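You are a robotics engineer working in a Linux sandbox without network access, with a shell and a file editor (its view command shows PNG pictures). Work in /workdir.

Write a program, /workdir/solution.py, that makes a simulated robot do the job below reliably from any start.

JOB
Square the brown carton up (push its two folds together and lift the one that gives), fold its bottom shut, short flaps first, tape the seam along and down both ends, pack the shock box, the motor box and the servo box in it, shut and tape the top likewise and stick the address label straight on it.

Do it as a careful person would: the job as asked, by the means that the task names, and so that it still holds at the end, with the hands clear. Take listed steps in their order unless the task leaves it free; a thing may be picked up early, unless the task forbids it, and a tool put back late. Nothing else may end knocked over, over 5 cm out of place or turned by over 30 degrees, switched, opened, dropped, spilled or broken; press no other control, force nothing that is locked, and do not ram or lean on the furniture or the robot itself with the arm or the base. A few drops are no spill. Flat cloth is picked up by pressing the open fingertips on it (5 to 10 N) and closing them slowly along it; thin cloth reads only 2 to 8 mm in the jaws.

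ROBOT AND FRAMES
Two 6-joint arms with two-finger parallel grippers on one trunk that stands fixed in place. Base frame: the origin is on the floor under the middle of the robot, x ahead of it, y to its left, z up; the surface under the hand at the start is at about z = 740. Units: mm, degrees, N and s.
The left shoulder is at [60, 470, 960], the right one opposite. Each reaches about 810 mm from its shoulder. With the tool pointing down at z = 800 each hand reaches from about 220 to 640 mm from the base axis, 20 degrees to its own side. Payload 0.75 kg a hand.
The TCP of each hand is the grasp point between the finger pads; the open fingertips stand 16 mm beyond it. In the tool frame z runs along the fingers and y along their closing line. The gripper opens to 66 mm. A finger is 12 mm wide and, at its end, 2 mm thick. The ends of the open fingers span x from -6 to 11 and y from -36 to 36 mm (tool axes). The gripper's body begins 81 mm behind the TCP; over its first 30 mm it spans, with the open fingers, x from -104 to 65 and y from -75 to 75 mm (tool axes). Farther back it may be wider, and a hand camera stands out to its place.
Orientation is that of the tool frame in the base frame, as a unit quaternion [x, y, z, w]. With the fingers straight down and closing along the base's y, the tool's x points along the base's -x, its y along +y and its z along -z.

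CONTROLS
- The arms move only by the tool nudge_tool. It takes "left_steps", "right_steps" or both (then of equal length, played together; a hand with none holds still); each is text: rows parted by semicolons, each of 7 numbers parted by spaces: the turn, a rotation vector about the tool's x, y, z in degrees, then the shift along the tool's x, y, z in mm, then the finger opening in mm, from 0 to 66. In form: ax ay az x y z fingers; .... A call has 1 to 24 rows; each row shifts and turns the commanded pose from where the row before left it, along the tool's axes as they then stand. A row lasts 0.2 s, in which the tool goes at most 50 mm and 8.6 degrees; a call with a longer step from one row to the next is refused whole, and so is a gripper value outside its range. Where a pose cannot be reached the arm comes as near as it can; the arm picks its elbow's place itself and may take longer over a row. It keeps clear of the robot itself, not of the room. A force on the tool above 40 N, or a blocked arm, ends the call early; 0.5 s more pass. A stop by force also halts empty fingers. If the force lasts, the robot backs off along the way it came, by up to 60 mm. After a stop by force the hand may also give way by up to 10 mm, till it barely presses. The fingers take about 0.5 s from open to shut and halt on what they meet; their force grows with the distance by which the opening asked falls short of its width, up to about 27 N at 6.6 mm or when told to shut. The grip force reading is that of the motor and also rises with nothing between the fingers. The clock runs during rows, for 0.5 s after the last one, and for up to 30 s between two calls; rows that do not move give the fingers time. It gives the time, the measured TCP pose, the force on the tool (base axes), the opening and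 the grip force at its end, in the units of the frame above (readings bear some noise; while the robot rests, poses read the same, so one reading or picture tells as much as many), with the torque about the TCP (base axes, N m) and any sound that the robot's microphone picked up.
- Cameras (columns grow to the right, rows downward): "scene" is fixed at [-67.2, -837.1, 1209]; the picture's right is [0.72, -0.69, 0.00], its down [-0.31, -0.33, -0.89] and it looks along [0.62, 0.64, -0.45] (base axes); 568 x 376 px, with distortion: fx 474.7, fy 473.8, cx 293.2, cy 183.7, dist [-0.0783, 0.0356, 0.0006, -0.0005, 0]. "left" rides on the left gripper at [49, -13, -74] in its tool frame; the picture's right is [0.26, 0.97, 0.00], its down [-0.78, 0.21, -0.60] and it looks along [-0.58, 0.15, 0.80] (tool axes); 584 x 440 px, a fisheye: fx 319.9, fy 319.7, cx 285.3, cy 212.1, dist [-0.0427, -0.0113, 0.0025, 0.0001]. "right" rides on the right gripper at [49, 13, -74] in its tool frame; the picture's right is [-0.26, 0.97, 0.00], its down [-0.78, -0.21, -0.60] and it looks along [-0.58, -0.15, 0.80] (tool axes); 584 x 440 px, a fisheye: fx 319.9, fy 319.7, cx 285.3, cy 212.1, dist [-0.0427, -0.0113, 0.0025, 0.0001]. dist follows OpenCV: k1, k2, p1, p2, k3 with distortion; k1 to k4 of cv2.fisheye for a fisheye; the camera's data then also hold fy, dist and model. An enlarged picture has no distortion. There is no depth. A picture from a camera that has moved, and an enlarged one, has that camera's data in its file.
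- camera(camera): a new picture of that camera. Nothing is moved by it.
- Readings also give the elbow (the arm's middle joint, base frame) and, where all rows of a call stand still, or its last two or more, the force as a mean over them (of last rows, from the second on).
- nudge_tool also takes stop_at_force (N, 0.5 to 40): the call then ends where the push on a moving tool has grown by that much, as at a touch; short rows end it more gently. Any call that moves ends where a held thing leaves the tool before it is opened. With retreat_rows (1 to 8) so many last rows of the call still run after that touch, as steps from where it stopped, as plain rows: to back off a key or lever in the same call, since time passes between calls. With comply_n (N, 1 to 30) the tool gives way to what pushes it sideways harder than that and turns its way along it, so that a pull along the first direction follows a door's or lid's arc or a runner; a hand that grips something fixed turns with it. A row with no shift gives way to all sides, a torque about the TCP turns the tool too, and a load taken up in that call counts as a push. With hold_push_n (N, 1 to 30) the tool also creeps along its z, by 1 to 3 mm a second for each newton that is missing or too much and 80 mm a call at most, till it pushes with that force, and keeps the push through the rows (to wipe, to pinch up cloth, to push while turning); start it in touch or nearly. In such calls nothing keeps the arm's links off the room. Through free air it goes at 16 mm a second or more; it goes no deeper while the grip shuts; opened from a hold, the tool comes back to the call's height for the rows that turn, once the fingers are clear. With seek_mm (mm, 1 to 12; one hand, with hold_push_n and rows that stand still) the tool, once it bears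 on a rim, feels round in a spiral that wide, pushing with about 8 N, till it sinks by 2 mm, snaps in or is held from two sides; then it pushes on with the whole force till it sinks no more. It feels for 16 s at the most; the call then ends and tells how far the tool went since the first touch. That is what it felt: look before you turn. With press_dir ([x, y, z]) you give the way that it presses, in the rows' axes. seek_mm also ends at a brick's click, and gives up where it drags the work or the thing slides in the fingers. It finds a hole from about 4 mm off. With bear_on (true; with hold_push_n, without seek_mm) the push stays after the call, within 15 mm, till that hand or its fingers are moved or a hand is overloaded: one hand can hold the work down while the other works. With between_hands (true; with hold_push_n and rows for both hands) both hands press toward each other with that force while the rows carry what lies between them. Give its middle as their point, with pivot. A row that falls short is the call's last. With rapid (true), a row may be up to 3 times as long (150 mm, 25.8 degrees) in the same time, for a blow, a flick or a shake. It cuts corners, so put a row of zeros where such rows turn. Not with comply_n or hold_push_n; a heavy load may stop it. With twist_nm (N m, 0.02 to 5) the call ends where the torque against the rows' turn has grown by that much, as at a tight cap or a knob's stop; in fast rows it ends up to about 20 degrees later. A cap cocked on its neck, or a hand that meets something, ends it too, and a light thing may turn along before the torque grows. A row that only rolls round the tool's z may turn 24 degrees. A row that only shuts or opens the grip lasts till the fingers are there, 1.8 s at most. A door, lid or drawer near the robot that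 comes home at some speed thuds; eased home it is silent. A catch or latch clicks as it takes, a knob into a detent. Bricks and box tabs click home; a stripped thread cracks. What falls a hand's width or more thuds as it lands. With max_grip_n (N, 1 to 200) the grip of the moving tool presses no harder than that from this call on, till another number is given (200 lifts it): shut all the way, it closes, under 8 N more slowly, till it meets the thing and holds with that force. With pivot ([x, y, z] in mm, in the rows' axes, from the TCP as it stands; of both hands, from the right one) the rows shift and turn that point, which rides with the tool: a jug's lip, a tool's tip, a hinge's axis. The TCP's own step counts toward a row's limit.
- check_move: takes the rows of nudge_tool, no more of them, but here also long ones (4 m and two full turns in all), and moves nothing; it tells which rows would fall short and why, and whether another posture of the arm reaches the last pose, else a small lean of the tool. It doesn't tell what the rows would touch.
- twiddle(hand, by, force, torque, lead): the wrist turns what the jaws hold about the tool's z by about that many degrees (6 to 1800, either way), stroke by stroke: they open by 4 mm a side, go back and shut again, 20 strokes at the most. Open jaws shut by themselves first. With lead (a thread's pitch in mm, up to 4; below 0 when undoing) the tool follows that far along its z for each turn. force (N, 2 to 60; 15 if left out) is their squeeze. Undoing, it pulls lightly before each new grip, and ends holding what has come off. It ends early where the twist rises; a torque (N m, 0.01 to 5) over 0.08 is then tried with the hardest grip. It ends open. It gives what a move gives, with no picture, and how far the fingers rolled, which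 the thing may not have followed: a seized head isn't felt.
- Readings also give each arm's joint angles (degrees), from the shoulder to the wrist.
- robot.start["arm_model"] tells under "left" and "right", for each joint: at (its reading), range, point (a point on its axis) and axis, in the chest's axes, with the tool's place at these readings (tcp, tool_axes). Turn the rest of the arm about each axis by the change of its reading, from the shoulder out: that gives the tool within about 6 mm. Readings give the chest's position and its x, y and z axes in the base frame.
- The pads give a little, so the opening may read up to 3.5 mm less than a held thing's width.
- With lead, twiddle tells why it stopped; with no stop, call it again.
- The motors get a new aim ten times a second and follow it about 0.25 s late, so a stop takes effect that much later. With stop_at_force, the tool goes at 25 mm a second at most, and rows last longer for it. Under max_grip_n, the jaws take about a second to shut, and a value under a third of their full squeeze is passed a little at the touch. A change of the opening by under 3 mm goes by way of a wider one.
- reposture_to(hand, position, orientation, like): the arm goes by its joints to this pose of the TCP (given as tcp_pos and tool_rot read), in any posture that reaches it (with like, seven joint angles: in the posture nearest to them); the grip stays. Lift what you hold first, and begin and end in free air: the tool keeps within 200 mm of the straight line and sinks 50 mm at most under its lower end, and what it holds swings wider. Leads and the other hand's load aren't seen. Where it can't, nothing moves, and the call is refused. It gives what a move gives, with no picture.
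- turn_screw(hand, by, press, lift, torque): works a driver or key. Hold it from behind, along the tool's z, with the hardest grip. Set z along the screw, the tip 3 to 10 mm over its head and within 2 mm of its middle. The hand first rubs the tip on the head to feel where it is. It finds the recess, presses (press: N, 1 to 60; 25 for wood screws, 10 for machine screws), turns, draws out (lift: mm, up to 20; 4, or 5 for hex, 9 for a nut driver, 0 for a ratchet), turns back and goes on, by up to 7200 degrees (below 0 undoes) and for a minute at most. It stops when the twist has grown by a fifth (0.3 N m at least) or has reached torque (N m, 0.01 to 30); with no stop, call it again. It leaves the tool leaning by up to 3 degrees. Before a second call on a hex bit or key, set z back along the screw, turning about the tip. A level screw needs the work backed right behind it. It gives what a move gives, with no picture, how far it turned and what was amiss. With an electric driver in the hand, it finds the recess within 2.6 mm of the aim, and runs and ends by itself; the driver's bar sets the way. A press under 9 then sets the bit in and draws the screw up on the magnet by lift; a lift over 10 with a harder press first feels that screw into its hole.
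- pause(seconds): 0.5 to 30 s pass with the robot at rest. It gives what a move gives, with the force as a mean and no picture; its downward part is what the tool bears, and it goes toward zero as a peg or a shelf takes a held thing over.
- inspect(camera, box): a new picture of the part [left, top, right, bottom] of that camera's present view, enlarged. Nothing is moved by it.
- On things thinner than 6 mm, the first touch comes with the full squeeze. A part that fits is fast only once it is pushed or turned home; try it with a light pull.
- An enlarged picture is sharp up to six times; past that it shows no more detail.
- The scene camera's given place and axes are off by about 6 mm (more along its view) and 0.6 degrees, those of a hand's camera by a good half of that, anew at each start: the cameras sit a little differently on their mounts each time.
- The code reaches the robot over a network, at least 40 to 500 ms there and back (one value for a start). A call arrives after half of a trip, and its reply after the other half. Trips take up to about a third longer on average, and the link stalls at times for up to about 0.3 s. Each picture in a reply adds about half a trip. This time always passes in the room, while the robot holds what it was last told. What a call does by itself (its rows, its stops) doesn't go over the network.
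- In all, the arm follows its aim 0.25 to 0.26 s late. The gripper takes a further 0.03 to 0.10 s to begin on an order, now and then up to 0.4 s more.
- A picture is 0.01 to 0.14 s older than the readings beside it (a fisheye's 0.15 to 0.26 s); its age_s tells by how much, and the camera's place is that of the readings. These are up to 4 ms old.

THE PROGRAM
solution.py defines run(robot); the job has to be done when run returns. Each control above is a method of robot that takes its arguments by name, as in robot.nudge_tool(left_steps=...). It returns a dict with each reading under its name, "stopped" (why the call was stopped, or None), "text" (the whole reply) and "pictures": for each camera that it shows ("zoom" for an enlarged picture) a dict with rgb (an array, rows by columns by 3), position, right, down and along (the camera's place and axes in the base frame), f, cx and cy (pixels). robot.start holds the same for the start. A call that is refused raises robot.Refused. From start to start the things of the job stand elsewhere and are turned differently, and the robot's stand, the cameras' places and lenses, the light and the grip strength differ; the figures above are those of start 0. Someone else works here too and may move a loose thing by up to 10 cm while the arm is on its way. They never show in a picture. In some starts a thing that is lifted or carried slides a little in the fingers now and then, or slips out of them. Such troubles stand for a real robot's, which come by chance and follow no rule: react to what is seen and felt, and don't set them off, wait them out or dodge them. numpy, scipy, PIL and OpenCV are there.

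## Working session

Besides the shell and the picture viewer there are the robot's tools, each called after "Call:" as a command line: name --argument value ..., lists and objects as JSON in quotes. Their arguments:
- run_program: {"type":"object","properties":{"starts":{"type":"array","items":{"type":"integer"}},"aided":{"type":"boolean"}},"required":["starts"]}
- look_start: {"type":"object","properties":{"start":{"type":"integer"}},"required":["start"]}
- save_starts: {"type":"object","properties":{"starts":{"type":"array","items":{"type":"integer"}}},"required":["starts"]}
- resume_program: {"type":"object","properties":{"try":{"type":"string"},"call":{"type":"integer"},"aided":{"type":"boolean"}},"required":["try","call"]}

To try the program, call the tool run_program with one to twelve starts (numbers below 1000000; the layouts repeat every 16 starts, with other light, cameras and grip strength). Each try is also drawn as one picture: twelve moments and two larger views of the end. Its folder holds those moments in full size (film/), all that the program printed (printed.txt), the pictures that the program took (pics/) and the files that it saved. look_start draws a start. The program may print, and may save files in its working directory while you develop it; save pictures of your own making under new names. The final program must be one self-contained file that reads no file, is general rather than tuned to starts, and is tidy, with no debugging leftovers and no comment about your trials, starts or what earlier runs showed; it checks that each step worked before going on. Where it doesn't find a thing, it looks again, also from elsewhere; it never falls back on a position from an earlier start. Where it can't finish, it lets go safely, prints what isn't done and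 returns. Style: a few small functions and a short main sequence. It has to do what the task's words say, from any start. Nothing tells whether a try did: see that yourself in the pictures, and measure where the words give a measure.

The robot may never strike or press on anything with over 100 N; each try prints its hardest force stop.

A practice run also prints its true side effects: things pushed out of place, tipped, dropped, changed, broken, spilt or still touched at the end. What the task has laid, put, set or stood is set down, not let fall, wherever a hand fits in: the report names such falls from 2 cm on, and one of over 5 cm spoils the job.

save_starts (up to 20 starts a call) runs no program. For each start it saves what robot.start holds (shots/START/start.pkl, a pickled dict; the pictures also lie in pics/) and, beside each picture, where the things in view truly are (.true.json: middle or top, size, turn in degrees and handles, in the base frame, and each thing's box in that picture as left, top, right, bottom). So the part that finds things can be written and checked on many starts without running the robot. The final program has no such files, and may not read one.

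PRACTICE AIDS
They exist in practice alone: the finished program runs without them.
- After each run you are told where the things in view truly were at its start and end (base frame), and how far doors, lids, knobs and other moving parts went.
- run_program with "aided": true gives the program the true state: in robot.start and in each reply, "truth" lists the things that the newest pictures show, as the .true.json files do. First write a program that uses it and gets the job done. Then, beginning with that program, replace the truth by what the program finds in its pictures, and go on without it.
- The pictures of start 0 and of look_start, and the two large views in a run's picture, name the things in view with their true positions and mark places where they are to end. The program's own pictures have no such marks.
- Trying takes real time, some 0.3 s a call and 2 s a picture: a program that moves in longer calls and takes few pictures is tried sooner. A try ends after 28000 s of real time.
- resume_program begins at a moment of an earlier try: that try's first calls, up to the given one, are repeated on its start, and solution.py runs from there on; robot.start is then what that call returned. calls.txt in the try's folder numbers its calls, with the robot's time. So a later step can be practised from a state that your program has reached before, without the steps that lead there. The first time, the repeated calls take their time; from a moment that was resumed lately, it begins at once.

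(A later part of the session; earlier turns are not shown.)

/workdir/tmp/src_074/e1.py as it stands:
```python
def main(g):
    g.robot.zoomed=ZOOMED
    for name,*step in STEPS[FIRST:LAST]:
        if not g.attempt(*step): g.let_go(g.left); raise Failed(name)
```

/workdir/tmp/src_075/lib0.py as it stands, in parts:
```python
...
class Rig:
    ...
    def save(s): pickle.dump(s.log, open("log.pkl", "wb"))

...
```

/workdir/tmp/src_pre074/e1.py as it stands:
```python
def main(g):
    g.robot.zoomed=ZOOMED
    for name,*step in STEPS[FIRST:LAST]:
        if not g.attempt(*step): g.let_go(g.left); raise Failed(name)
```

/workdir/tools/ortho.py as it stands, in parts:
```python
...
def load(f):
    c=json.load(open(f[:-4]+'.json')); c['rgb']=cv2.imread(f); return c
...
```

View /workdir/tmp/end075_0.png

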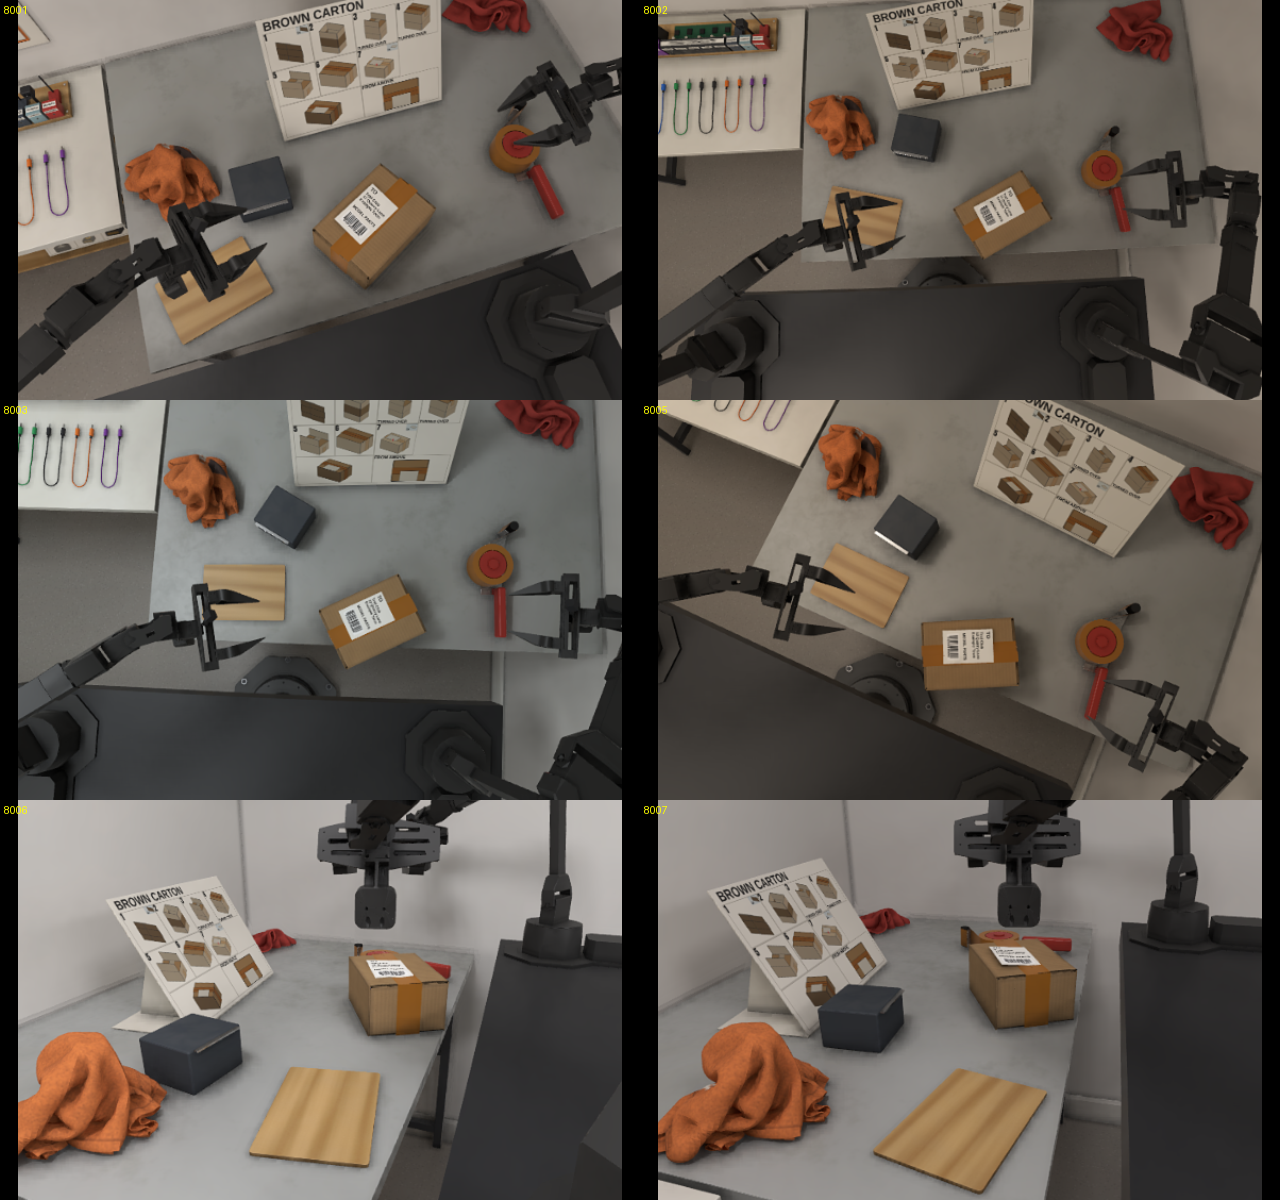

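View /workdir/tmp/end075_1.png

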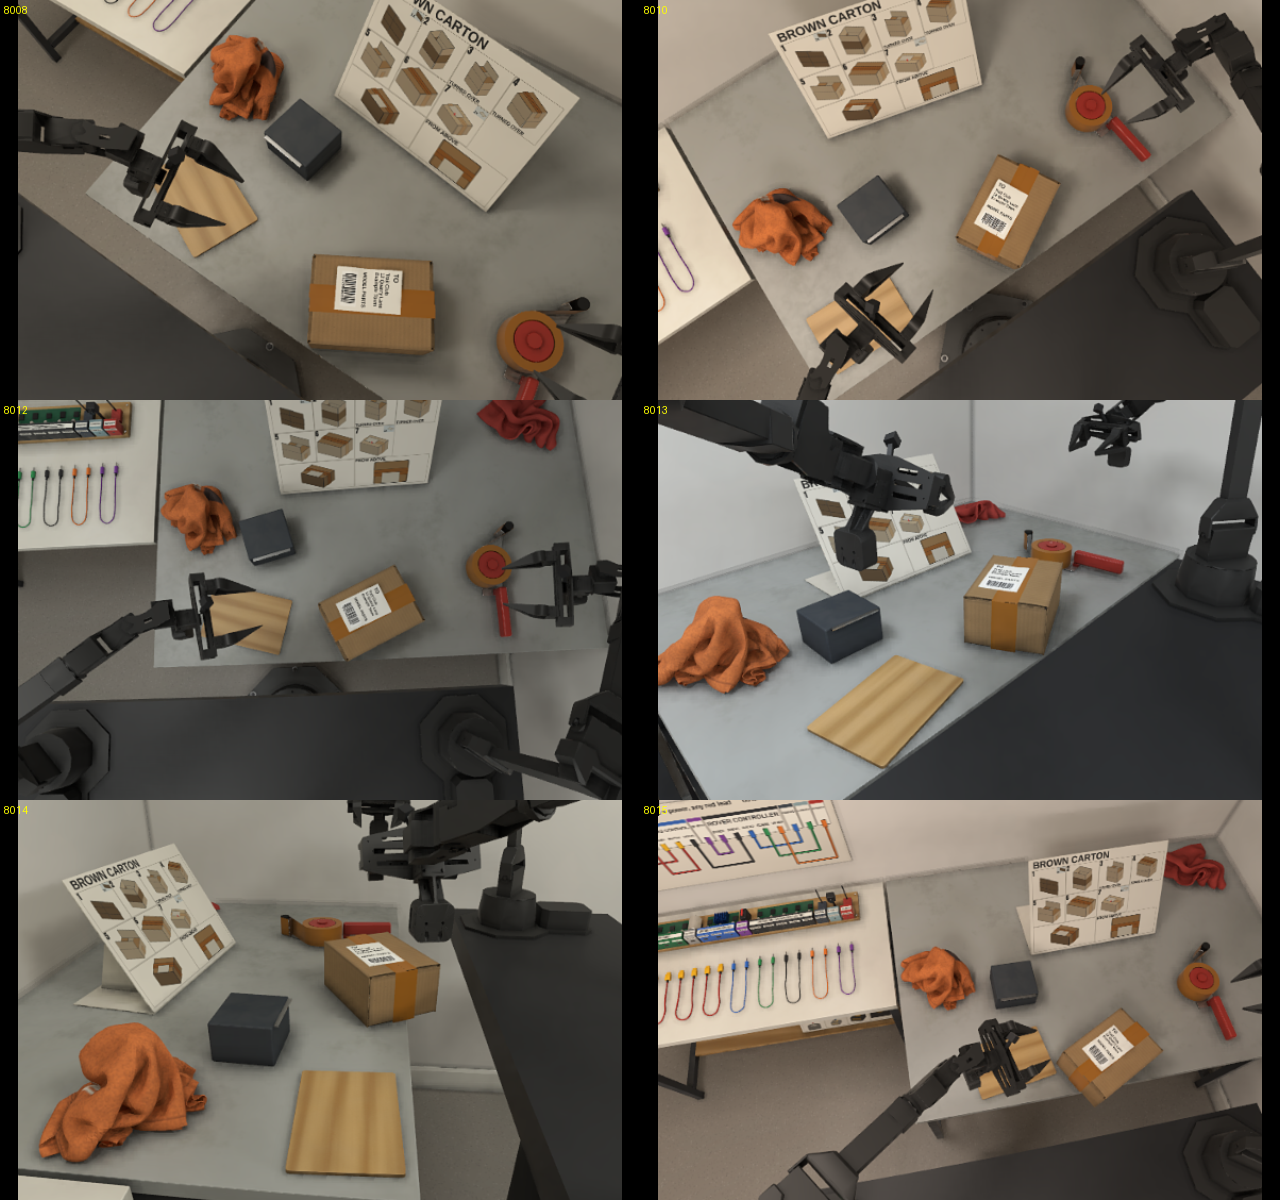

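```bash
cd /workdir && cat > tools/ends.py <<'E'
import glob, sys
import numpy as np, cv2
from PIL import Image, ImageDraw
run=sys.argv[1]
ds=sorted(glob.glob(f'runs/{run}_start*'))
tiles=[]
for d in ds:
    for side in ('left','right'):
        f=sorted(glob.glob(d+f'/pics/*_{side}.png'))[-1]
        im=Image.open(f).convert('RGB').rotate(180)
        a=np.array(im).astype(float)
        m=((a[...,0]>a[...,2]*1.35)&(a[...,0]>60)).astype(np.uint8)
        m=cv2.morphologyEx(m,cv2.MORPH_CLOSE,np.ones((9,9)))
        n,l,st,c=cv2.connectedComponentsWithStats(m)
        k=max(range(1,n),key=lambda i: st[i,4]-15*np.hypot(c[i,0]-292,c[i,1]-220))
        x,y=c[k]
        t=im.crop((int(x-80),int(y-80),int(x+80),int(y+80))).resize((320,320),Image.LANCZOS)
        ImageDraw.Draw(t).text((4,4),d.split('start')[1]+' '+side,fill='yellow')
        tiles.append(t)
for k in range(0,len(tiles),12):
    M=Image.new('RGB',(1280,960))
    for i,t in enumerate(tiles[k:k+12]): M.paste(t,((i%4)*320,(i//4)*320))
    M.save(f'tmp/ends_{run}_{k//12}.png')
E
python3 tools/ends.py 075; python3 -c "
from PIL import Image
import glob
im=Image.open(sorted(glob.glob('/workdir/runs/075_start8007/film/*.png'))[-1]).crop((310,120,450,240)).resize((840,720),Image.LANCZOS); im.save('/workdir/tmp/z8007.png')"
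```

```text
(no output)
```

View /workdir/tmp/ends_075_0.png

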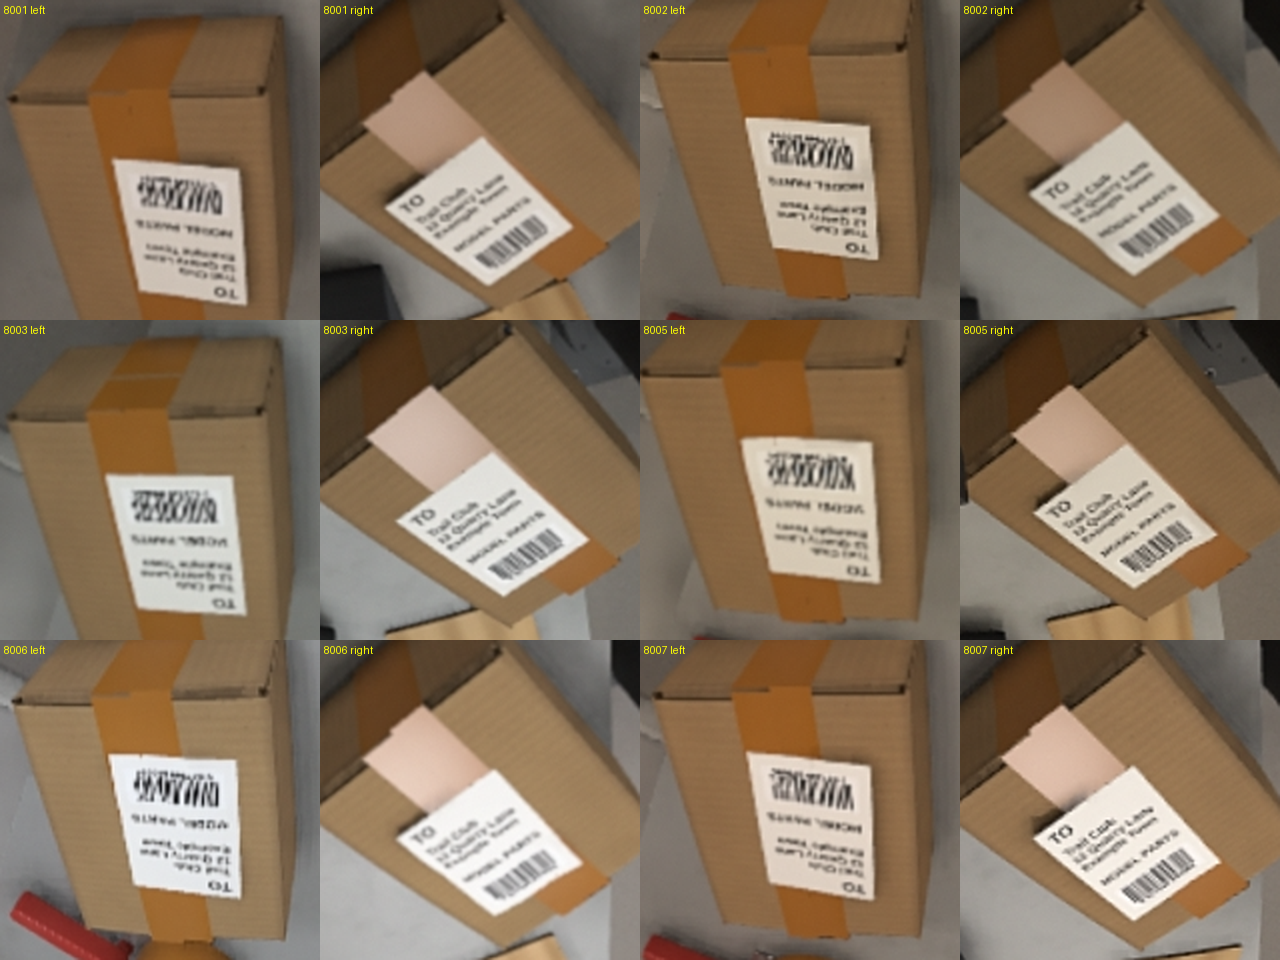

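View /workdir/tmp/ends_075_1.png

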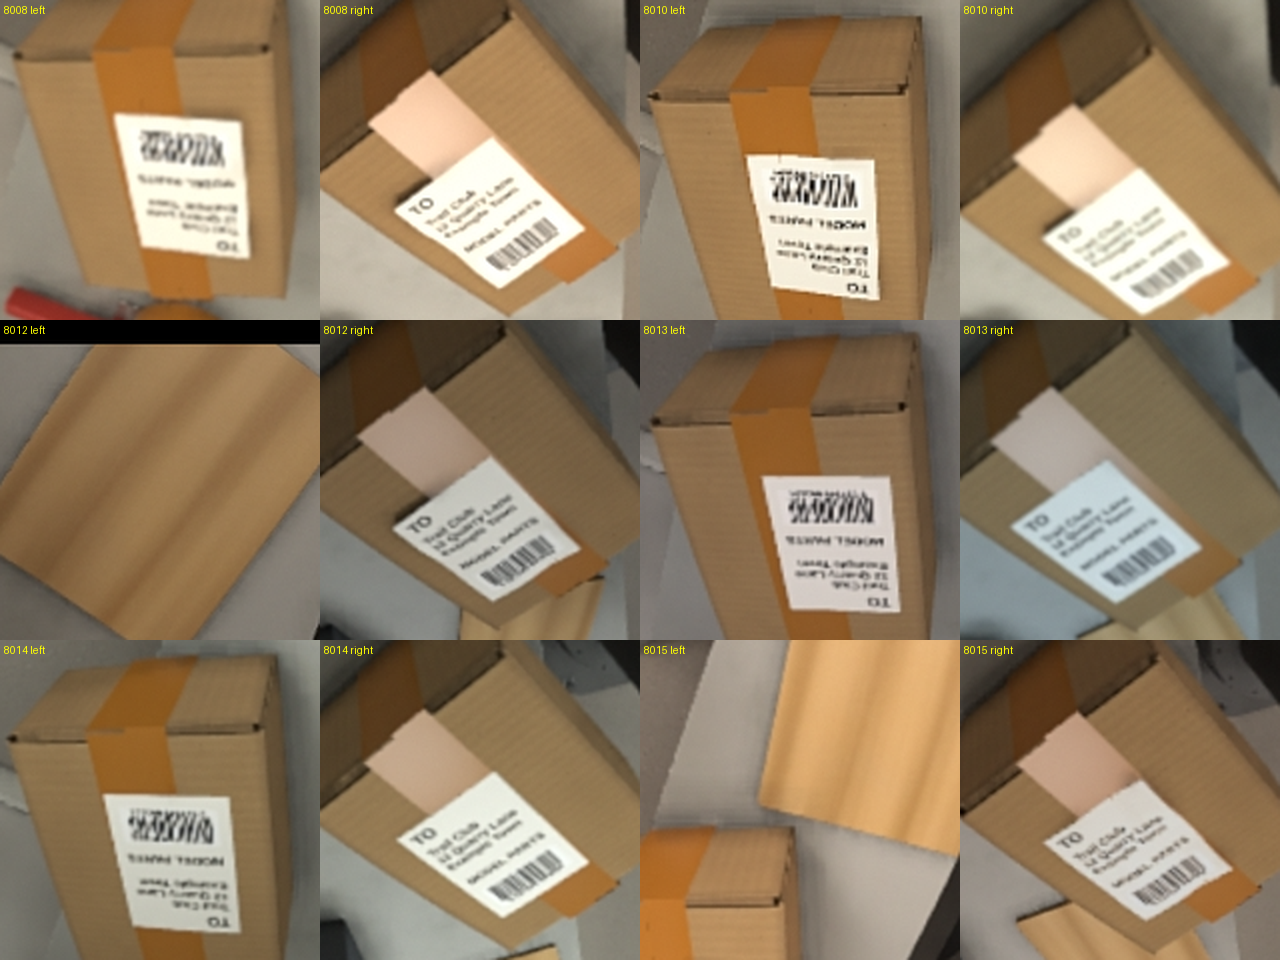

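View /workdir/tmp/z8007.png

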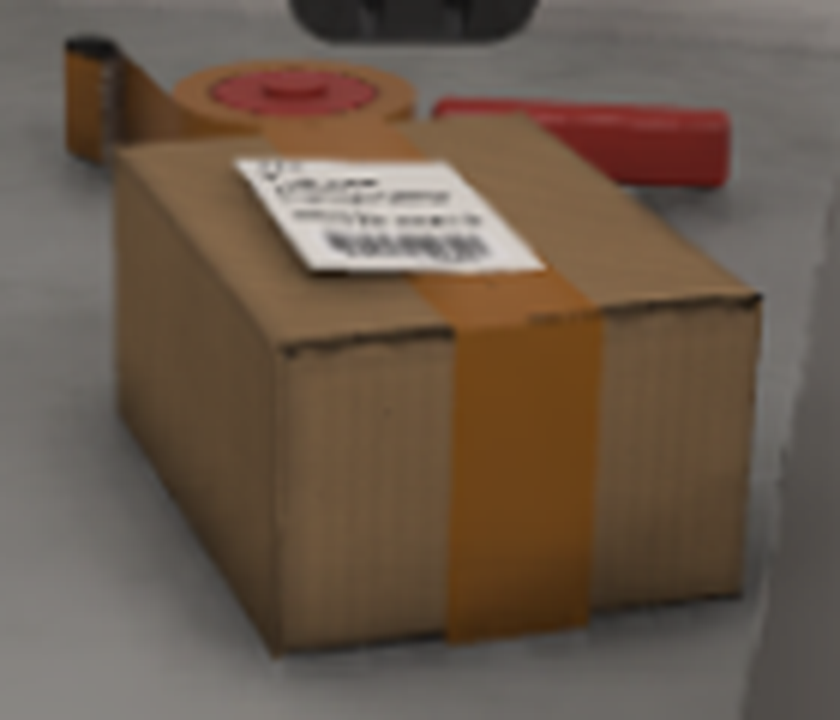

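```bash
cd /workdir && ls; ls tools tmp | head -150; ls runs | tail -30; cat tools/lw.py | head -40; python3 - <<'E'
from PIL import Image
import glob
M=Image.new('RGB',(1280,1200))
for i,s in enumerate((8007,8012,8005)):
    im=Image.open(f'runs/075_start{s}/film.png').crop((0,600,1280,1000)); M.paste(im,(0,400*i))
M.save('tmp/ann.png')
E
```

```text
pics
runs
shots
solution.py
src
start0
tmp
tools
tmp:
cal_052_start0.pkl
cal_052_start13.pkl
cal_052_start15.pkl
cal_052_start7.pkl
cam1.txt
cams.pkl
cams2.pkl
dry.txt
e.py
easemap.py
end075_0.png
end075_1.png
ends_075_0.png
ends_075_1.png
gam.py
job_061.py
m.jpg
m025.jpg
m1.jpg
p.py
packopt.py
q.py
src_065
src_066
src_072
src_073
src_074
src_075
src_pre074
t.jpg
top.jpg
truth.pkl
z8007.png

tools:
amb.py
amb2.py
bn.py
cam0.py
cam1.py
cam2.py
cam3.py
cam4.py
cam5.py
chroma.py
crop.py
data.py
dry.py
ed.py
ends.py
fails.sh
final.sh
gam.py
gun.py
gunmv.py
jerr.py
last.sh
lh.py
lid.py
lw.py
mk.py
mk_old.py
mont.py
mv.py
ortho.py
pic.py
rel.py
seam.py
sf.py
sl.py
snd.py
stiff.py
t1.py
t2.py
t3.py
top.py
top2.py
tp.py
tr.py
v.py
wall.py
073_start4807
073_start4808
073_start4809
073_start4812
073_start4814
073_start4815
074_start6400
074_start6401
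074_start6403
074_start6404
074_start6405
074_start6409
074_start6410
074_start6411
074_start6412
074_start6413
074_start6414
074_start6415
075_start8001
075_start8002
075_start8003
075_start8005
075_start8006
075_start8007
075_start8008
075_start8010
075_start8012
075_start8013
075_start8014
075_start8015
"""lw.py regex run:start...: roller place (from the hand's reading) and forces in the carton's frame during run_tape"""
import sys,re; sys.path.insert(0,'tools')
from data import *
for r in sys.argv[2:]:
    log,notes=pickle.load(open(rd(r)+'/log.pkl','rb')); line=''; last=None
    for e in log:
        if e[1]=='nudge_tool' and e[5][0].startswith(('roll:','roll_gun:')) and re.search(sys.argv[1],e[5][1]):
            n=[x for x in notes if x[0]<e[0] and 'take_gun' in x[2][0] and x[1]=='fit'][-1]; g=thaw(e[4]['g']); C=g['carton']
            if n[0]!=last: line+=f"\n{r[-4:]} {e[0]} H{C.p[2]-740:.0f} {np.round(n[3][0]).astype(int)}"; last=n[0]
            a=Arm('right',1); vars(a).update(thaw(e[4]['right'])); a.read(e[3]); G=C.inverse()@a.pose@gun_grip(*n[3][0]).inverse()
            p=G.at(ROLLER)-8*Z; lean=np.degrees(np.arctan2(-G.R[0,0],-G.R[2,0])); f=C.R.T@a.force
            h=''.join(x.partition('heard:')[2] for x in e[3]['extra']).replace('rip','r').replace('snap','S').replace(', ','').strip()
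            line+=f" | {p[0]:.0f},{p[1]:.0f},{p[2]:.0f} l{lean:.0f} f{f[0]:.0f},{f[2]:.0f} g{a.pose.gap:.1f} {h}"
    print(re.sub(' +',' ',line.strip()))
```

View /workdir/tmp/ann.png

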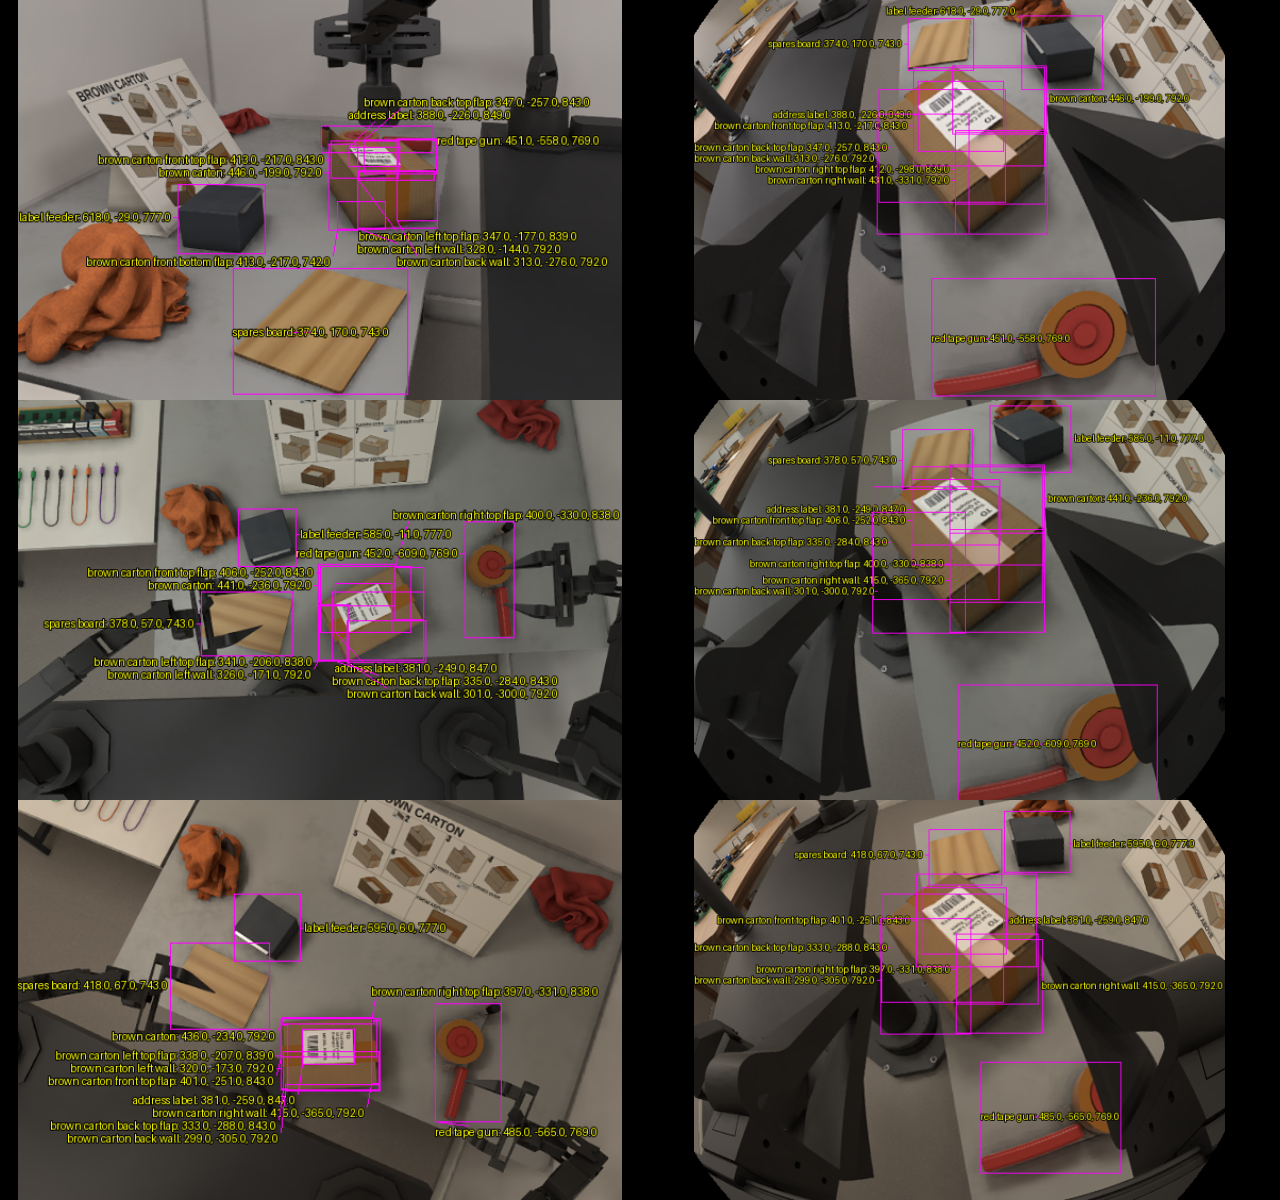

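```bash
cd /workdir && cat tools/data.py; cat tools/mk.py; cat tools/tr.py; cat tools/final.sh; cat tools/ed.py; ls src; cat src/dev.py 2>/dev/null
```

```text
import sys,json,pickle,glob,os,cv2,numpy as np
exec(''.join(open(f'src/{p}.py').read() for p in ('core','vision','job') if os.path.exists(f'src/{p}.py')))
np.set_printoptions(precision=1,suppress=True,linewidth=220)
def shots(d):
    """(call, camera, picture, truth so far, last readings, arm states) for each picture of a run"""
    log=pickle.load(open(d+'/log.pkl','rb')); log=log[0] if isinstance(log,tuple) else log; T={}; out=[]; rd=None
    fs=[f for f in sorted(glob.glob(d+'/pics/*.png'),key=lambda f:int(os.path.basename(f).split('_')[0])) if '/000_' not in f]
    es=[e for e in log if e[1] in('camera','inspect')]; fs=fs[-len(es):]; k=0
    for e in log:
        if 'left_tcp_pos' in e[3]: rd=e[3]
        if e[1] in('camera','inspect'):
            T={**T,**{t['name'].replace('brown carton ',''):dict(t,call=e[0]) for t in e[3].get('truth',[])}}
            c=json.load(open(fs[k][:-4]+'.json')); c['rgb']=cv2.imread(fs[k])[...,::-1]; c['file']=fs[k]; k+=1
            out.append((e[0],e[2]['camera'] if e[1]=='camera' else 'zoom',c,T,rd,e[4],e[5:] and e[5]))
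    return out
def draw(im,v,solids,col=(0,255,0)):
    for s in solids:
        c=v.pose.inverse().at(s); n=len(c); sides=np.cross(c[:,None],c).reshape(-1,3)
        for k in np.where(((sides@c.T).max(1)<1e-3)&sides.any(1))[0]:
            cv2.polylines(im,[np.int32(np.clip(v.pixels(np.linspace(s[k//n],s[k%n],12)),-999,999)*8)],False,col,1,cv2.LINE_AA,3)
def sheet(ims,cols=4,scale=.7,f='tmp/m.jpg'):
    ims=[cv2.resize(i,(int(584*scale),int(440*scale)),interpolation=cv2.INTER_AREA) for i in ims]; ims+=[ims[0]*0]*(-len(ims)%cols)
    cv2.imwrite(f,np.vstack([np.hstack(ims[i:i+cols]) for i in range(0,len(ims),cols)]),[1,90])
def bgr(c,label=''):
    im=np.ascontiguousarray(c['rgb'][...,::-1]); cv2.putText(im,str(label),(4,430),0,.7,(0,255,255),2); return im

ARMS={'left':Arm('left',-1),'right':Arm('right',1)}
def mkview(s):
    a=ARMS[s[1]]; a.angles=np.delete(s[4][s[1]+'_joint angles'],2); v=View(s[2],a); v.shot=s; return v
def cal(d):
    """calibrate ARMS from a survey run (cached)"""
    f='tmp/cal_'+os.path.basename(d)+'.pkl'
    S=shots(d); Ls=[mkview(s) for s in S if s[1]=='left']; Rs=[mkview(s) for s in S if s[1]=='right']
    if not os.path.exists(f):
        for a in ARMS.values(): a.offsets=np.zeros(6); a.mount=Pose()
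        [v.place() for v in Ls+Rs]
        V=[Rs[i] for i in (8,1,2,7,6,5,3)]+[Ls[i] for i in (1,4,7,2,8,10,9)]
        print('cal',calibrate(list(ARMS.values()),V,find_flat(V[:7])[0]))
        pickle.dump([(a.offsets,a.mount.p,a.mount.R) for a in ARMS.values()],open(f,'wb'))
    for a,(o,p,R) in zip(ARMS.values(),pickle.load(open(f,'rb'))): a.offsets,a.mount=o,Pose(p,R)
    [v.place() for v in Ls+Rs]; return Ls,Rs,S[-1][3]
def show(v,model,label=''):
    im=bgr(v.shot[2],label)
    for (c,s),col in zip(model.items(),((255,0,255),(255,255,0))):
        cv2.drawContours(im,cv2.findContours(v.mask(c),cv2.RETR_EXTERNAL,cv2.CHAIN_APPROX_NONE)[0],-1,col,1); draw(im,v,s)
    return im

exec(open('src/dbg.py').read().split('def state')[0])
def rd(a):
    """run dir from '54', '54:2' or 's2' (the newest run of that start)"""
    ds=sorted(glob.glob('runs/*'))
    if not a: return ds[-1]
    if a[0]=='s': return [d for d in ds if d.endswith('_start'+a[1:])][-1]
    n,_,s=a.partition(':'); return [d for d in ds if int(d[5:8])==int(n) and (not s or d.endswith('start'+s))][0]
def view(s):
    a=Arm(s[1],1 if s[1]=='right' else -1); vars(a).update(thaw(s[5][s[1]])); v=View(s[2],a); v.shot=s; return v
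def wh(w,n=2): return ' '.join(x.split(':')[0][:12]+':'+x.split(':')[1] for x in w[:n])
"""mk.py first:last [zoomed,names] [run:start:call] [e2.py] : builds solution.py from the parts. TRIES env limits attempts."""
import sys,pickle,glob,os
A=sys.argv[1:]; a,b=A[0].split(':')
src=''.join(open(f'src/{p}.py').read() for p in('core','vision','job','dbg'))+open('src/'+next((x for x in A if x.endswith('.py')),'e1.py')).read()
src+=f"\nFIRST,LAST,ZOOMED={a or 0},{b or 99},{tuple(next((x for x in A[1:] if ':' not in x and '.' not in x),'').split(','))}\n"
if 'TRIES' in os.environ: src=src.replace('for self.tried in range(4)','for self.tried in range(%s)'%os.environ['TRIES'])
for x in A[1:]:
    if x.count(':')==2:
        r,s,call=map(int,x.split(':')); d=f'runs/{r:03}_start{s}'; log=pickle.load(open(d+'/log.pkl','rb'))[0]
        st=[e for e in log if e[0]<=call][-1][4]; st['g']=([e for e in log if e[0]>call] or log[-1:])[0][4]['g']
        src+='\nSTATE='+repr((call,st))+'\n'
open('solution.py','w').write(src)
"""tr.py run lo hi [regex]: truth at the pictures"""
import sys; sys.path.insert(0,'tools')
from data import *
import re
A=sys.argv[1:]; log,notes=pickle.load(open(rd(A[0])+'/log.pkl','rb'))
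for e in log:
    if int(A[1])<=e[0]<=int(A[2]) and e[3].get('truth') and e[1]=='inspect':
        print(e[0],'; '.join(f"{t['name'].replace('brown carton ','')} {np.round(t.get('centre',t.get('top'))).astype(int)} "+' '.join(f'{v:.0f}' for k,v in t.items() if k in('yaw','angle','turned_to','position','value') and np.ndim(v)==0) for t in e[3]['truth'] if re.search(A[3] if len(A)>3 else 'carton',t['name'])))
cat src/core.py src/vision.py src/job.py > solution.py
python3 - <<'P'
import ast,collections,builtins,re
s=open('solution.py').read(); t=ast.parse(s)
words=collections.Counter(re.findall(r'\w+',s))
for n in ast.walk(t):
    if isinstance(n,(ast.FunctionDef,ast.ClassDef)) and words[n.name]<2 and not n.name.startswith('__'): print('unused def',n.name)
    if isinstance(n,ast.FunctionDef):
        st={x.id for x in ast.walk(n) if isinstance(x,ast.Name) and isinstance(x.ctx,ast.Store)}|{a.arg for a in n.args.args}
        ld={x.id for x in ast.walk(n) if isinstance(x,ast.Name) and isinstance(x.ctx,ast.Load)}
        if st-ld-{'_','self'}: print('unused local',n.name,st-ld-{'_','self'})
g={}; exec(s,g)
allst={x.id for x in ast.walk(t) if isinstance(x,ast.Name) and isinstance(x.ctx,ast.Store)}|{x.arg for x in ast.walk(t) if isinstance(x,ast.arg)}|{x.name for x in ast.walk(t) if isinstance(x,(ast.FunctionDef,ast.ExceptHandler))}
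import symtable
def walk(tb):
    for y in tb.get_symbols():
        if y.is_global() and y.is_referenced() and y.get_name() not in g and not hasattr(builtins,y.get_name()): print('undefined',tb.get_name(),y.get_name())
    for c in tb.get_children(): walk(c)
walk(symtable.symtable(s,'s','exec'))
print([k for k in g if k.isupper() and words[k]<2], len(s.splitlines()), max(map(len,s.splitlines())))
P
def edit(f,*pairs):
    s=open(f).read()
    for a,b in zip(pairs[::2],pairs[1::2]):
        if isinstance(a,tuple):
            i=s.index(a[0]); j=s.index(a[1],i) if a[1] else len(s); s=s[:i]+b+s[j:]
        else:
            assert s.count(a)==1,(s.count(a),a); s=s.replace(a,b)
    open(f,'w').write(s)
core.py
dbg.py
e1.py
e1_025.py
e1_026.py
e1_027.py
e1_031.py
e1_033.py
e1_034.py
e1_037.py
e1_038.py
e1_039.py
e1_041.py
e1_042.py
e1_043.py
e1_044.py
e1_046.py
e1_047.py
e1_048.py
e1_050.py
e2.py
e_sq.py
job.py
lib0.py
vision.py
vision_0.py
```

```bash
cd /workdir && cat src/dbg.py src/e1.py; cat > tmp/lab.py <<'E'
import sys; sys.path.insert(0,'tools')
from data import *
for d in sorted(glob.glob('runs/07[234]_*')):
    try: log,notes=pickle.load(open(d+'/log.pkl','rb'))
    except Exception as ex: continue
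    out=[]
    for e in log:
        if e[3].get('truth') and len(e)>5 and any('stick_label' in w or 'lay_label' in w for w in e[5]):
            T={t['name']:t for t in e[3]['truth']}
            if 'address label' in T:
                t=T['address label']; out.append((e[0],t))
    if out:
        t=out[-1][1]
        print(d[-13:],len(out),{k:v for k,v in t.items() if k not in('name','box','boxes')})
E
python3 tmp/lab.py | cut -c1-260
```

```text
# ---- development aids (not part of the final program)
import copy, pickle, sys, time, traceback
np.set_printoptions(precision=1, suppress=True, linewidth=200)
def freeze(o):
    if isinstance(o, Pose): return ("P", o.p.tolist(), np.asarray(o.R).tolist(), None if o.gap is None else float(o.gap))
    if isinstance(o, np.ndarray): return ("A", o.tolist())
    if isinstance(o, dict): return {k: freeze(v) for k, v in o.items()}
    if isinstance(o, (np.floating, np.integer)): return float(o)
    return o
def thaw(o):
    if isinstance(o, tuple) and o and o[0] == "P": return Pose(o[1], np.array(o[2]), o[3])
    if isinstance(o, tuple) and o and o[0] == "A": return np.array(o[1])
    if isinstance(o, dict): return {k: thaw(v) for k, v in o.items()}
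    return o
def state(g):
    return freeze({"g": {k: len(v) if k == "free" else v for k, v in vars(g).items() if k not in ("robot", "arms", "left", "right", "reply", "views")}, **{a.name: vars(a) for a in g.arms}})
def where(skip=2):
    fr = sys._getframe(skip); out = []
    while fr and fr.f_code.co_name != "main":
        if fr.f_code.co_name not in ("move", "grip", "attempt", "<lambda>", "<genexpr>", "wait", "see", "best", "f", "fit"): out.append(f"{fr.f_code.co_name}:{fr.f_lineno}")
        fr = fr.f_back
    return out or ["main:0"]
class Spy:
    zoomed = (); cams = {}
    def __init__(s, robot): s.r = robot; s.start = robot.start; s.Refused = robot.Refused; s.n = 0; s.log = []; s.rig = None
    def __getattr__(s, k):
        def f(**kw):
            if k == "reposture_to" and "STATE" in globals() and not s.rig: return
            s.n += 1; g = s.rig; w = where()
            if "DRY" in globals(): s.r.where, s.r.rig = w, g
            r = getattr(s.r, k)(**kw)
            keep = {a: b for a, b in r.items() if a not in ("pictures", "text", "arm_model") and (a != "truth" or r.get("pictures"))}
            keep["extra"] = [l for l in r["text"].split("\n") if "stopped" in l or "reach" in l or "heard" in l]
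            s.log.append((s.n, k, {a: "steps" in a or b for a, b in kw.items()}, keep, g and state(g), w))
            if g and k == "nudge_tool" and "DRY" not in globals() and (r["stopped"] or not w[0].startswith("travel") and any(x.split(":")[0] in s.zoomed for x in w[:1])):
                cam = s.cams.get(w[0].split(":")[0])
                if cam: s.camera(camera=cam)
                else: zoom(g)
            return r
        return f
def zoom(g, P=None, half=190):
    if P is None: P = g.carton.p if g.carton else np.array([450, -260, 800])
    c = SCENE[0] = SCENE[0] or g.robot.start.get("pictures", {}).get("scene") or g.robot.camera(camera="scene")["pictures"]["scene"]
    q = np.array([c["right"], c["down"], c["along"]]) @ (P - np.array(c["position"]))
    u, v, k = c["cx"] + c["f"] * q[0] / q[2], c["cy"] + c["f"] * q[1] / q[2], c["f"] * half / q[2]; H, W = c["rgb"].shape[:2]
    g.robot.inspect(camera="scene", box=[int(b) for b in [max(0, u - 1.4 * k), max(0, v - k), min(W, u + 1.4 * k), min(H, v + k)]])
SCENE = [None]; NOTES = []; SPY = []
def noting(fn, name):
    def f(*a, **k):
        out = fn(*a, **k); NOTES.append((SPY[0].n, name, where(), copy.deepcopy(out))); return out
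    return f
def run(robot):
    global fit, calibrate
    if "DRY" not in globals(): fit, calibrate = noting(fit, "fit"), noting(calibrate, "cal")
    spy = Spy(robot); SPY[:] = [spy]; g = Bench(spy); spy.rig = g
    if "STATE" in globals():
        spy.n += STATE[0]; st = thaw(STATE[1]); vars(g).update(st["g"])
        for a in g.arms: vars(a).update(st[a.name])
        g.read(g.reply); g.free = g.arms[-st["g"].get("free", 2 - g.left.push.any()):]
    Failed.__init__ = lambda e, *a: (NOTES.append((spy.n, "FAIL", where(), a)), Exception.__init__(e, *a))[1]
    try: main(g)
    except Failed as e: print("FAILED", e)
    except Exception: print("FAILED", traceback.format_exc())
    finally:
        if "DRY" not in globals(): zoom(g); pickle.dump((spy.log, NOTES), open("log.pkl", "wb")); print(" " * 2700)
def main(g):
    g.robot.zoomed=ZOOMED
    for name,*step in STEPS[FIRST:LAST]:
        if not g.attempt(name,*step): g.let_go(g.left); raise Failed(name)
073_start4802 4 {'centre': [372.0, -223.0, 845.0], 'size': [76.0, 114.0, 0.0], 'yaw': -156.0, 'tilt': 0, 'foot_top_z': [844.0, 846.0]}
073_start4803 4 {'centre': [385.0, -260.0, 847.0], 'size': [76.0, 114.0, 0.0], 'yaw': -155.0, 'tilt': 5, 'foot_top_z': [845.0, 850.0]}
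073_start4806 4 {'centre': [387.0, -195.0, 847.0], 'size': [76.0, 114.0, 0.0], 'yaw': -150.0, 'tilt': 5, 'foot_top_z': [845.0, 850.0]}
073_start4807 4 {'centre': [387.0, -222.0, 848.0], 'size': [76.0, 114.0, 0.0], 'yaw': -154.0, 'tilt': 6, 'foot_top_z': [845.0, 852.0]}
073_start4808 4 {'centre': [390.0, -214.0, 847.0], 'size': [76.0, 114.0, 0.0], 'yaw': -152.0, 'tilt': 4, 'foot_top_z': [844.0, 850.0]}
074_start6400 4 {'centre': [370.0, -257.0, 848.0], 'size': [76.0, 114.0, 0.0], 'yaw': -155.0, 'tilt': 4, 'foot_top_z': [844.0, 851.0]}
074_start6401 4 {'centre': [380.0, -207.0, 848.0], 'size': [76.0, 114.0, 0.0], 'yaw': -153.0, 'tilt': 7, 'foot_top_z': [845.0, 851.0]}
074_start6404 4 {'centre': [385.0, -207.0, 845.0], 'size': [76.0, 114.0, 0.0], 'yaw': -152.0, 'tilt': 0, 'foot_top_z': [844.0, 846.0]}
074_start6405 4 {'centre': [379.0, -256.0, 847.0], 'size': [76.0, 114.0, 0.0], 'yaw': -156.0, 'tilt': 4, 'foot_top_z': [844.0, 850.0]}
074_start6409 4 {'centre': [381.0, -197.0, 848.0], 'size': [76.0, 114.0, 0.0], 'yaw': -151.0, 'tilt': 5, 'foot_top_z': [845.0, 850.0]}
074_start6411 4 {'centre': [392.0, -258.0, 847.0], 'size': [76.0, 114.0, 0.0], 'yaw': -156.0, 'tilt': 4, 'foot_top_z': [844.0, 849.0]}
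074_start6412 4 {'centre': [382.0, -251.0, 848.0], 'size': [76.0, 114.0, 0.0], 'yaw': -156.0, 'tilt': 4, 'foot_top_z': [844.0, 851.0]}
074_start6415 10 {'centre': [389.0, -258.0, 845.0], 'size': [76.0, 114.0, 0.0], 'yaw': -151.0, 'tilt': 1, 'foot_top_z': [845.0, 845.0]}
```

```bash
cd /workdir && cat > tmp/lab.py <<'E'
import sys; sys.path.insert(0,'tools')
from data import *
for d in sorted(glob.glob('runs/0[4567]*_*')):
    try: log,notes=pickle.load(open(d+'/log.pkl','rb'))
    except Exception as ex: continue
    out=[]
    for e in log:
        if e[3].get('truth'):
            T={t['name']:t for t in e[3]['truth']}
            if 'address label' in T and T['address label']['centre'][2]>835:
                t=T['address label']; out.append((e[0],t,e))
    if out:
        print(d[5:],len(out),' | '.join(f"{c} {t['centre'][2]:.0f} t{t.get('tilt')} {t.get('foot_top_z')}".replace('.0','') for c,t,e in out[-9:]))
E
python3 tmp/lab.py | cut -c1-300; grep -n -i "label" src/e1_0*.py tmp/job_061.py | cut -c1-160 | head -30
```

```text
064_start9 18 520 847 t5 [845, 850] | 522 847 t5 [845, 850] | 524 847 t5 [845, 850] | 526 847 t5 [845, 850] | 528 847 t5 [844, 850] | 530 847 t5 [845, 850] | 534 847 t5 [845, 850] | 535 847 t5 [845, 850] | 536 847 t5 [845, 850]
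065_start1605 11 509 939 t29 [914, 963] | 511 852 t1 [845, 860] | 519 849 t1 [845, 853] | 521 846 t1 [844, 848] | 523 846 t1 [844, 848] | 529 845 t1 [845, 846] | 534 845 t1 [845, 846] | 535 845 t1 [845, 846] | 536 845 t1 [845, 846]
065_start1608 11 551 945 t28 [920, 971] | 553 854 t4 [845, 863] | 561 850 t4 [845, 856] | 563 847 t4 [845, 849] | 565 847 t4 [845, 849] | 571 847 t4 [844, 849] | 576 847 t4 [844, 849] | 577 847 t4 [844, 849] | 578 847 t4 [844, 849]
066_start1602 4 451 939 t28 [913, 965] | 471 847 t5 [845, 850] | 472 847 t5 [845, 850] | 473 847 t5 [845, 850]
066_start1606 4 445 939 t29 [912, 966] | 465 847 t6 [845, 850] | 466 847 t6 [845, 850] | 467 847 t6 [845, 850]
066_start1609 4 538 944 t29 [918, 971] | 558 847 t4 [844, 850] | 559 847 t4 [844, 850] | 560 847 t4 [844, 850]
066_start1610 4 515 942 t29 [916, 967] | 535 847 t4 [844, 850] | 536 847 t4 [844, 850] | 537 847 t4 [844, 850]
066_start1611 4 487 944 t28 [918, 969] | 507 847 t4 [844, 849] | 508 847 t4 [844, 849] | 509 847 t4 [844, 849]
066_start1613 4 514 960 t28 [934, 985] | 534 847 t6 [844, 850] | 535 847 t6 [844, 850] | 536 847 t6 [844, 850]
071_start3201 8 624 1037 t90 [975, 1099] | 625 1036 t90 [973, 1099] | 630 978 t91 [911, 1045] | 633 1054 t89 [988, 1119] | 643 945 t29 [920, 970] | 662 845 t1 [844, 845] | 663 845 t1 [844, 845] | 664 845 t1 [844, 845]
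071_start3205 4 484 938 t29 [912, 964] | 504 848 t4 [844, 852] | 505 848 t4 [844, 852] | 506 848 t4 [844, 852]
071_start3207 4 493 942 t28 [915, 969] | 513 845 t0 [845, 846] | 514 845 t0 [845, 846] | 515 845 t0 [845, 846]
071_start3208 4 481 943 t29 [917, 969] | 501 847 t5 [845, 850] | 502 847 t5 [845, 850] | 503 847 t5 [845, 850]
071_start3213 4 432 943 t29 [917, 969] | 452 847 t4 [844, 849] | 453 847 t4 [844, 849] | 454 847 t4 [844, 849]
073_start4802 4 701 942 t28 [916, 968] | 721 845 t0 [844, 846] | 722 845 t0 [844, 846] | 723 845 t0 [844, 846]
073_start4803 4 524 945 t28 [919, 971] | 544 847 t5 [845, 850] | 545 847 t5 [845, 850] | 546 847 t5 [845, 850]
073_start4806 4 514 944 t29 [917, 970] | 534 847 t5 [845, 850] | 535 847 t5 [845, 850] | 536 847 t5 [845, 850]
073_start4807 4 534 942 t28 [915, 969] | 554 848 t6 [845, 852] | 555 848 t6 [845, 852] | 556 848 t6 [845, 852]
073_start4808 4 452 944 t28 [919, 969] | 472 847 t4 [844, 850] | 473 847 t4 [844, 850] | 474 847 t4 [844, 850]
074_start6400 4 472 941 t28 [915, 967] | 492 848 t4 [844, 851] | 493 848 t4 [844, 851] | 494 848 t4 [844, 851]
074_start6401 4 510 944 t28 [917, 971] | 530 848 t7 [845, 851] | 531 848 t7 [845, 851] | 532 848 t7 [845, 851]
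074_start6404 4 445 943 t28 [917, 969] | 465 845 t0 [844, 846] | 466 845 t0 [844, 846] | 467 845 t0 [844, 846]
074_start6405 4 434 941 t29 [915, 967] | 454 847 t4 [844, 850] | 455 847 t4 [844, 850] | 456 847 t4 [844, 850]
074_start6409 4 445 945 t29 [919, 972] | 465 848 t5 [845, 850] | 466 848 t5 [845, 850] | 467 848 t5 [845, 850]
074_start6411 4 423 943 t28 [918, 969] | 443 847 t4 [844, 849] | 444 847 t4 [844, 849] | 445 847 t4 [844, 849]
074_start6412 4 432 939 t28 [913, 964] | 452 848 t4 [844, 851] | 453 848 t4 [844, 851] | 454 848 t4 [844, 851]
074_start6415 14 453 941 t29 [915, 967] | 481 845 t1 [845, 846] | 482 845 t1 [845, 846] | 487 845 t1 [845, 846] | 490 845 t1 [845, 846] | 499 845 t1 [845, 846] | 519 845 t1 [845, 845] | 520 845 t1 [845, 845] | 521 845 t1 [845, 845]
src/e1_048.py:54:    t=g.robot.truth["address label"]; A=placed(*t["centre"][:2],t["yaw"]+90,815)
src/e1_050.py:51:    t=g.robot.truth["address label"]; A=placed(*t["centre"][:2],t["yaw"]+90,815)
tmp/job_061.py:9:        "address label": [((-57, -40, -50), (0, 40, 76)), ((-34, -60, -50), (86, 60, 76))],
tmp/job_061.py:85:        label, boxes = self.places["address label"].p, min(self.places[name].p[1] for name in BOXES)
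tmp/job_061.py:86:        y = max(min(label[1] - 200, boxes - 280, -225), min(self.gun_home.p[1] + 268, -211), -278)
tmp/job_061.py:88:        self.work = placed(np.clip(label[0] - 145, 360, 375), y, 116)
tmp/job_061.py:460:# ---------------------------------------------------------------- turning over, packing, labelling
tmp/job_061.py:550:def stick_label(bench):
tmp/job_061.py:551:    """The left hand peels the label off by its overhang and lays it along the carton; the right presses it down."""
tmp/job_061.py:554:    feeder, top = bench.find("address label", left), bench.end(left) @ Pose((100, 18, 7))
```

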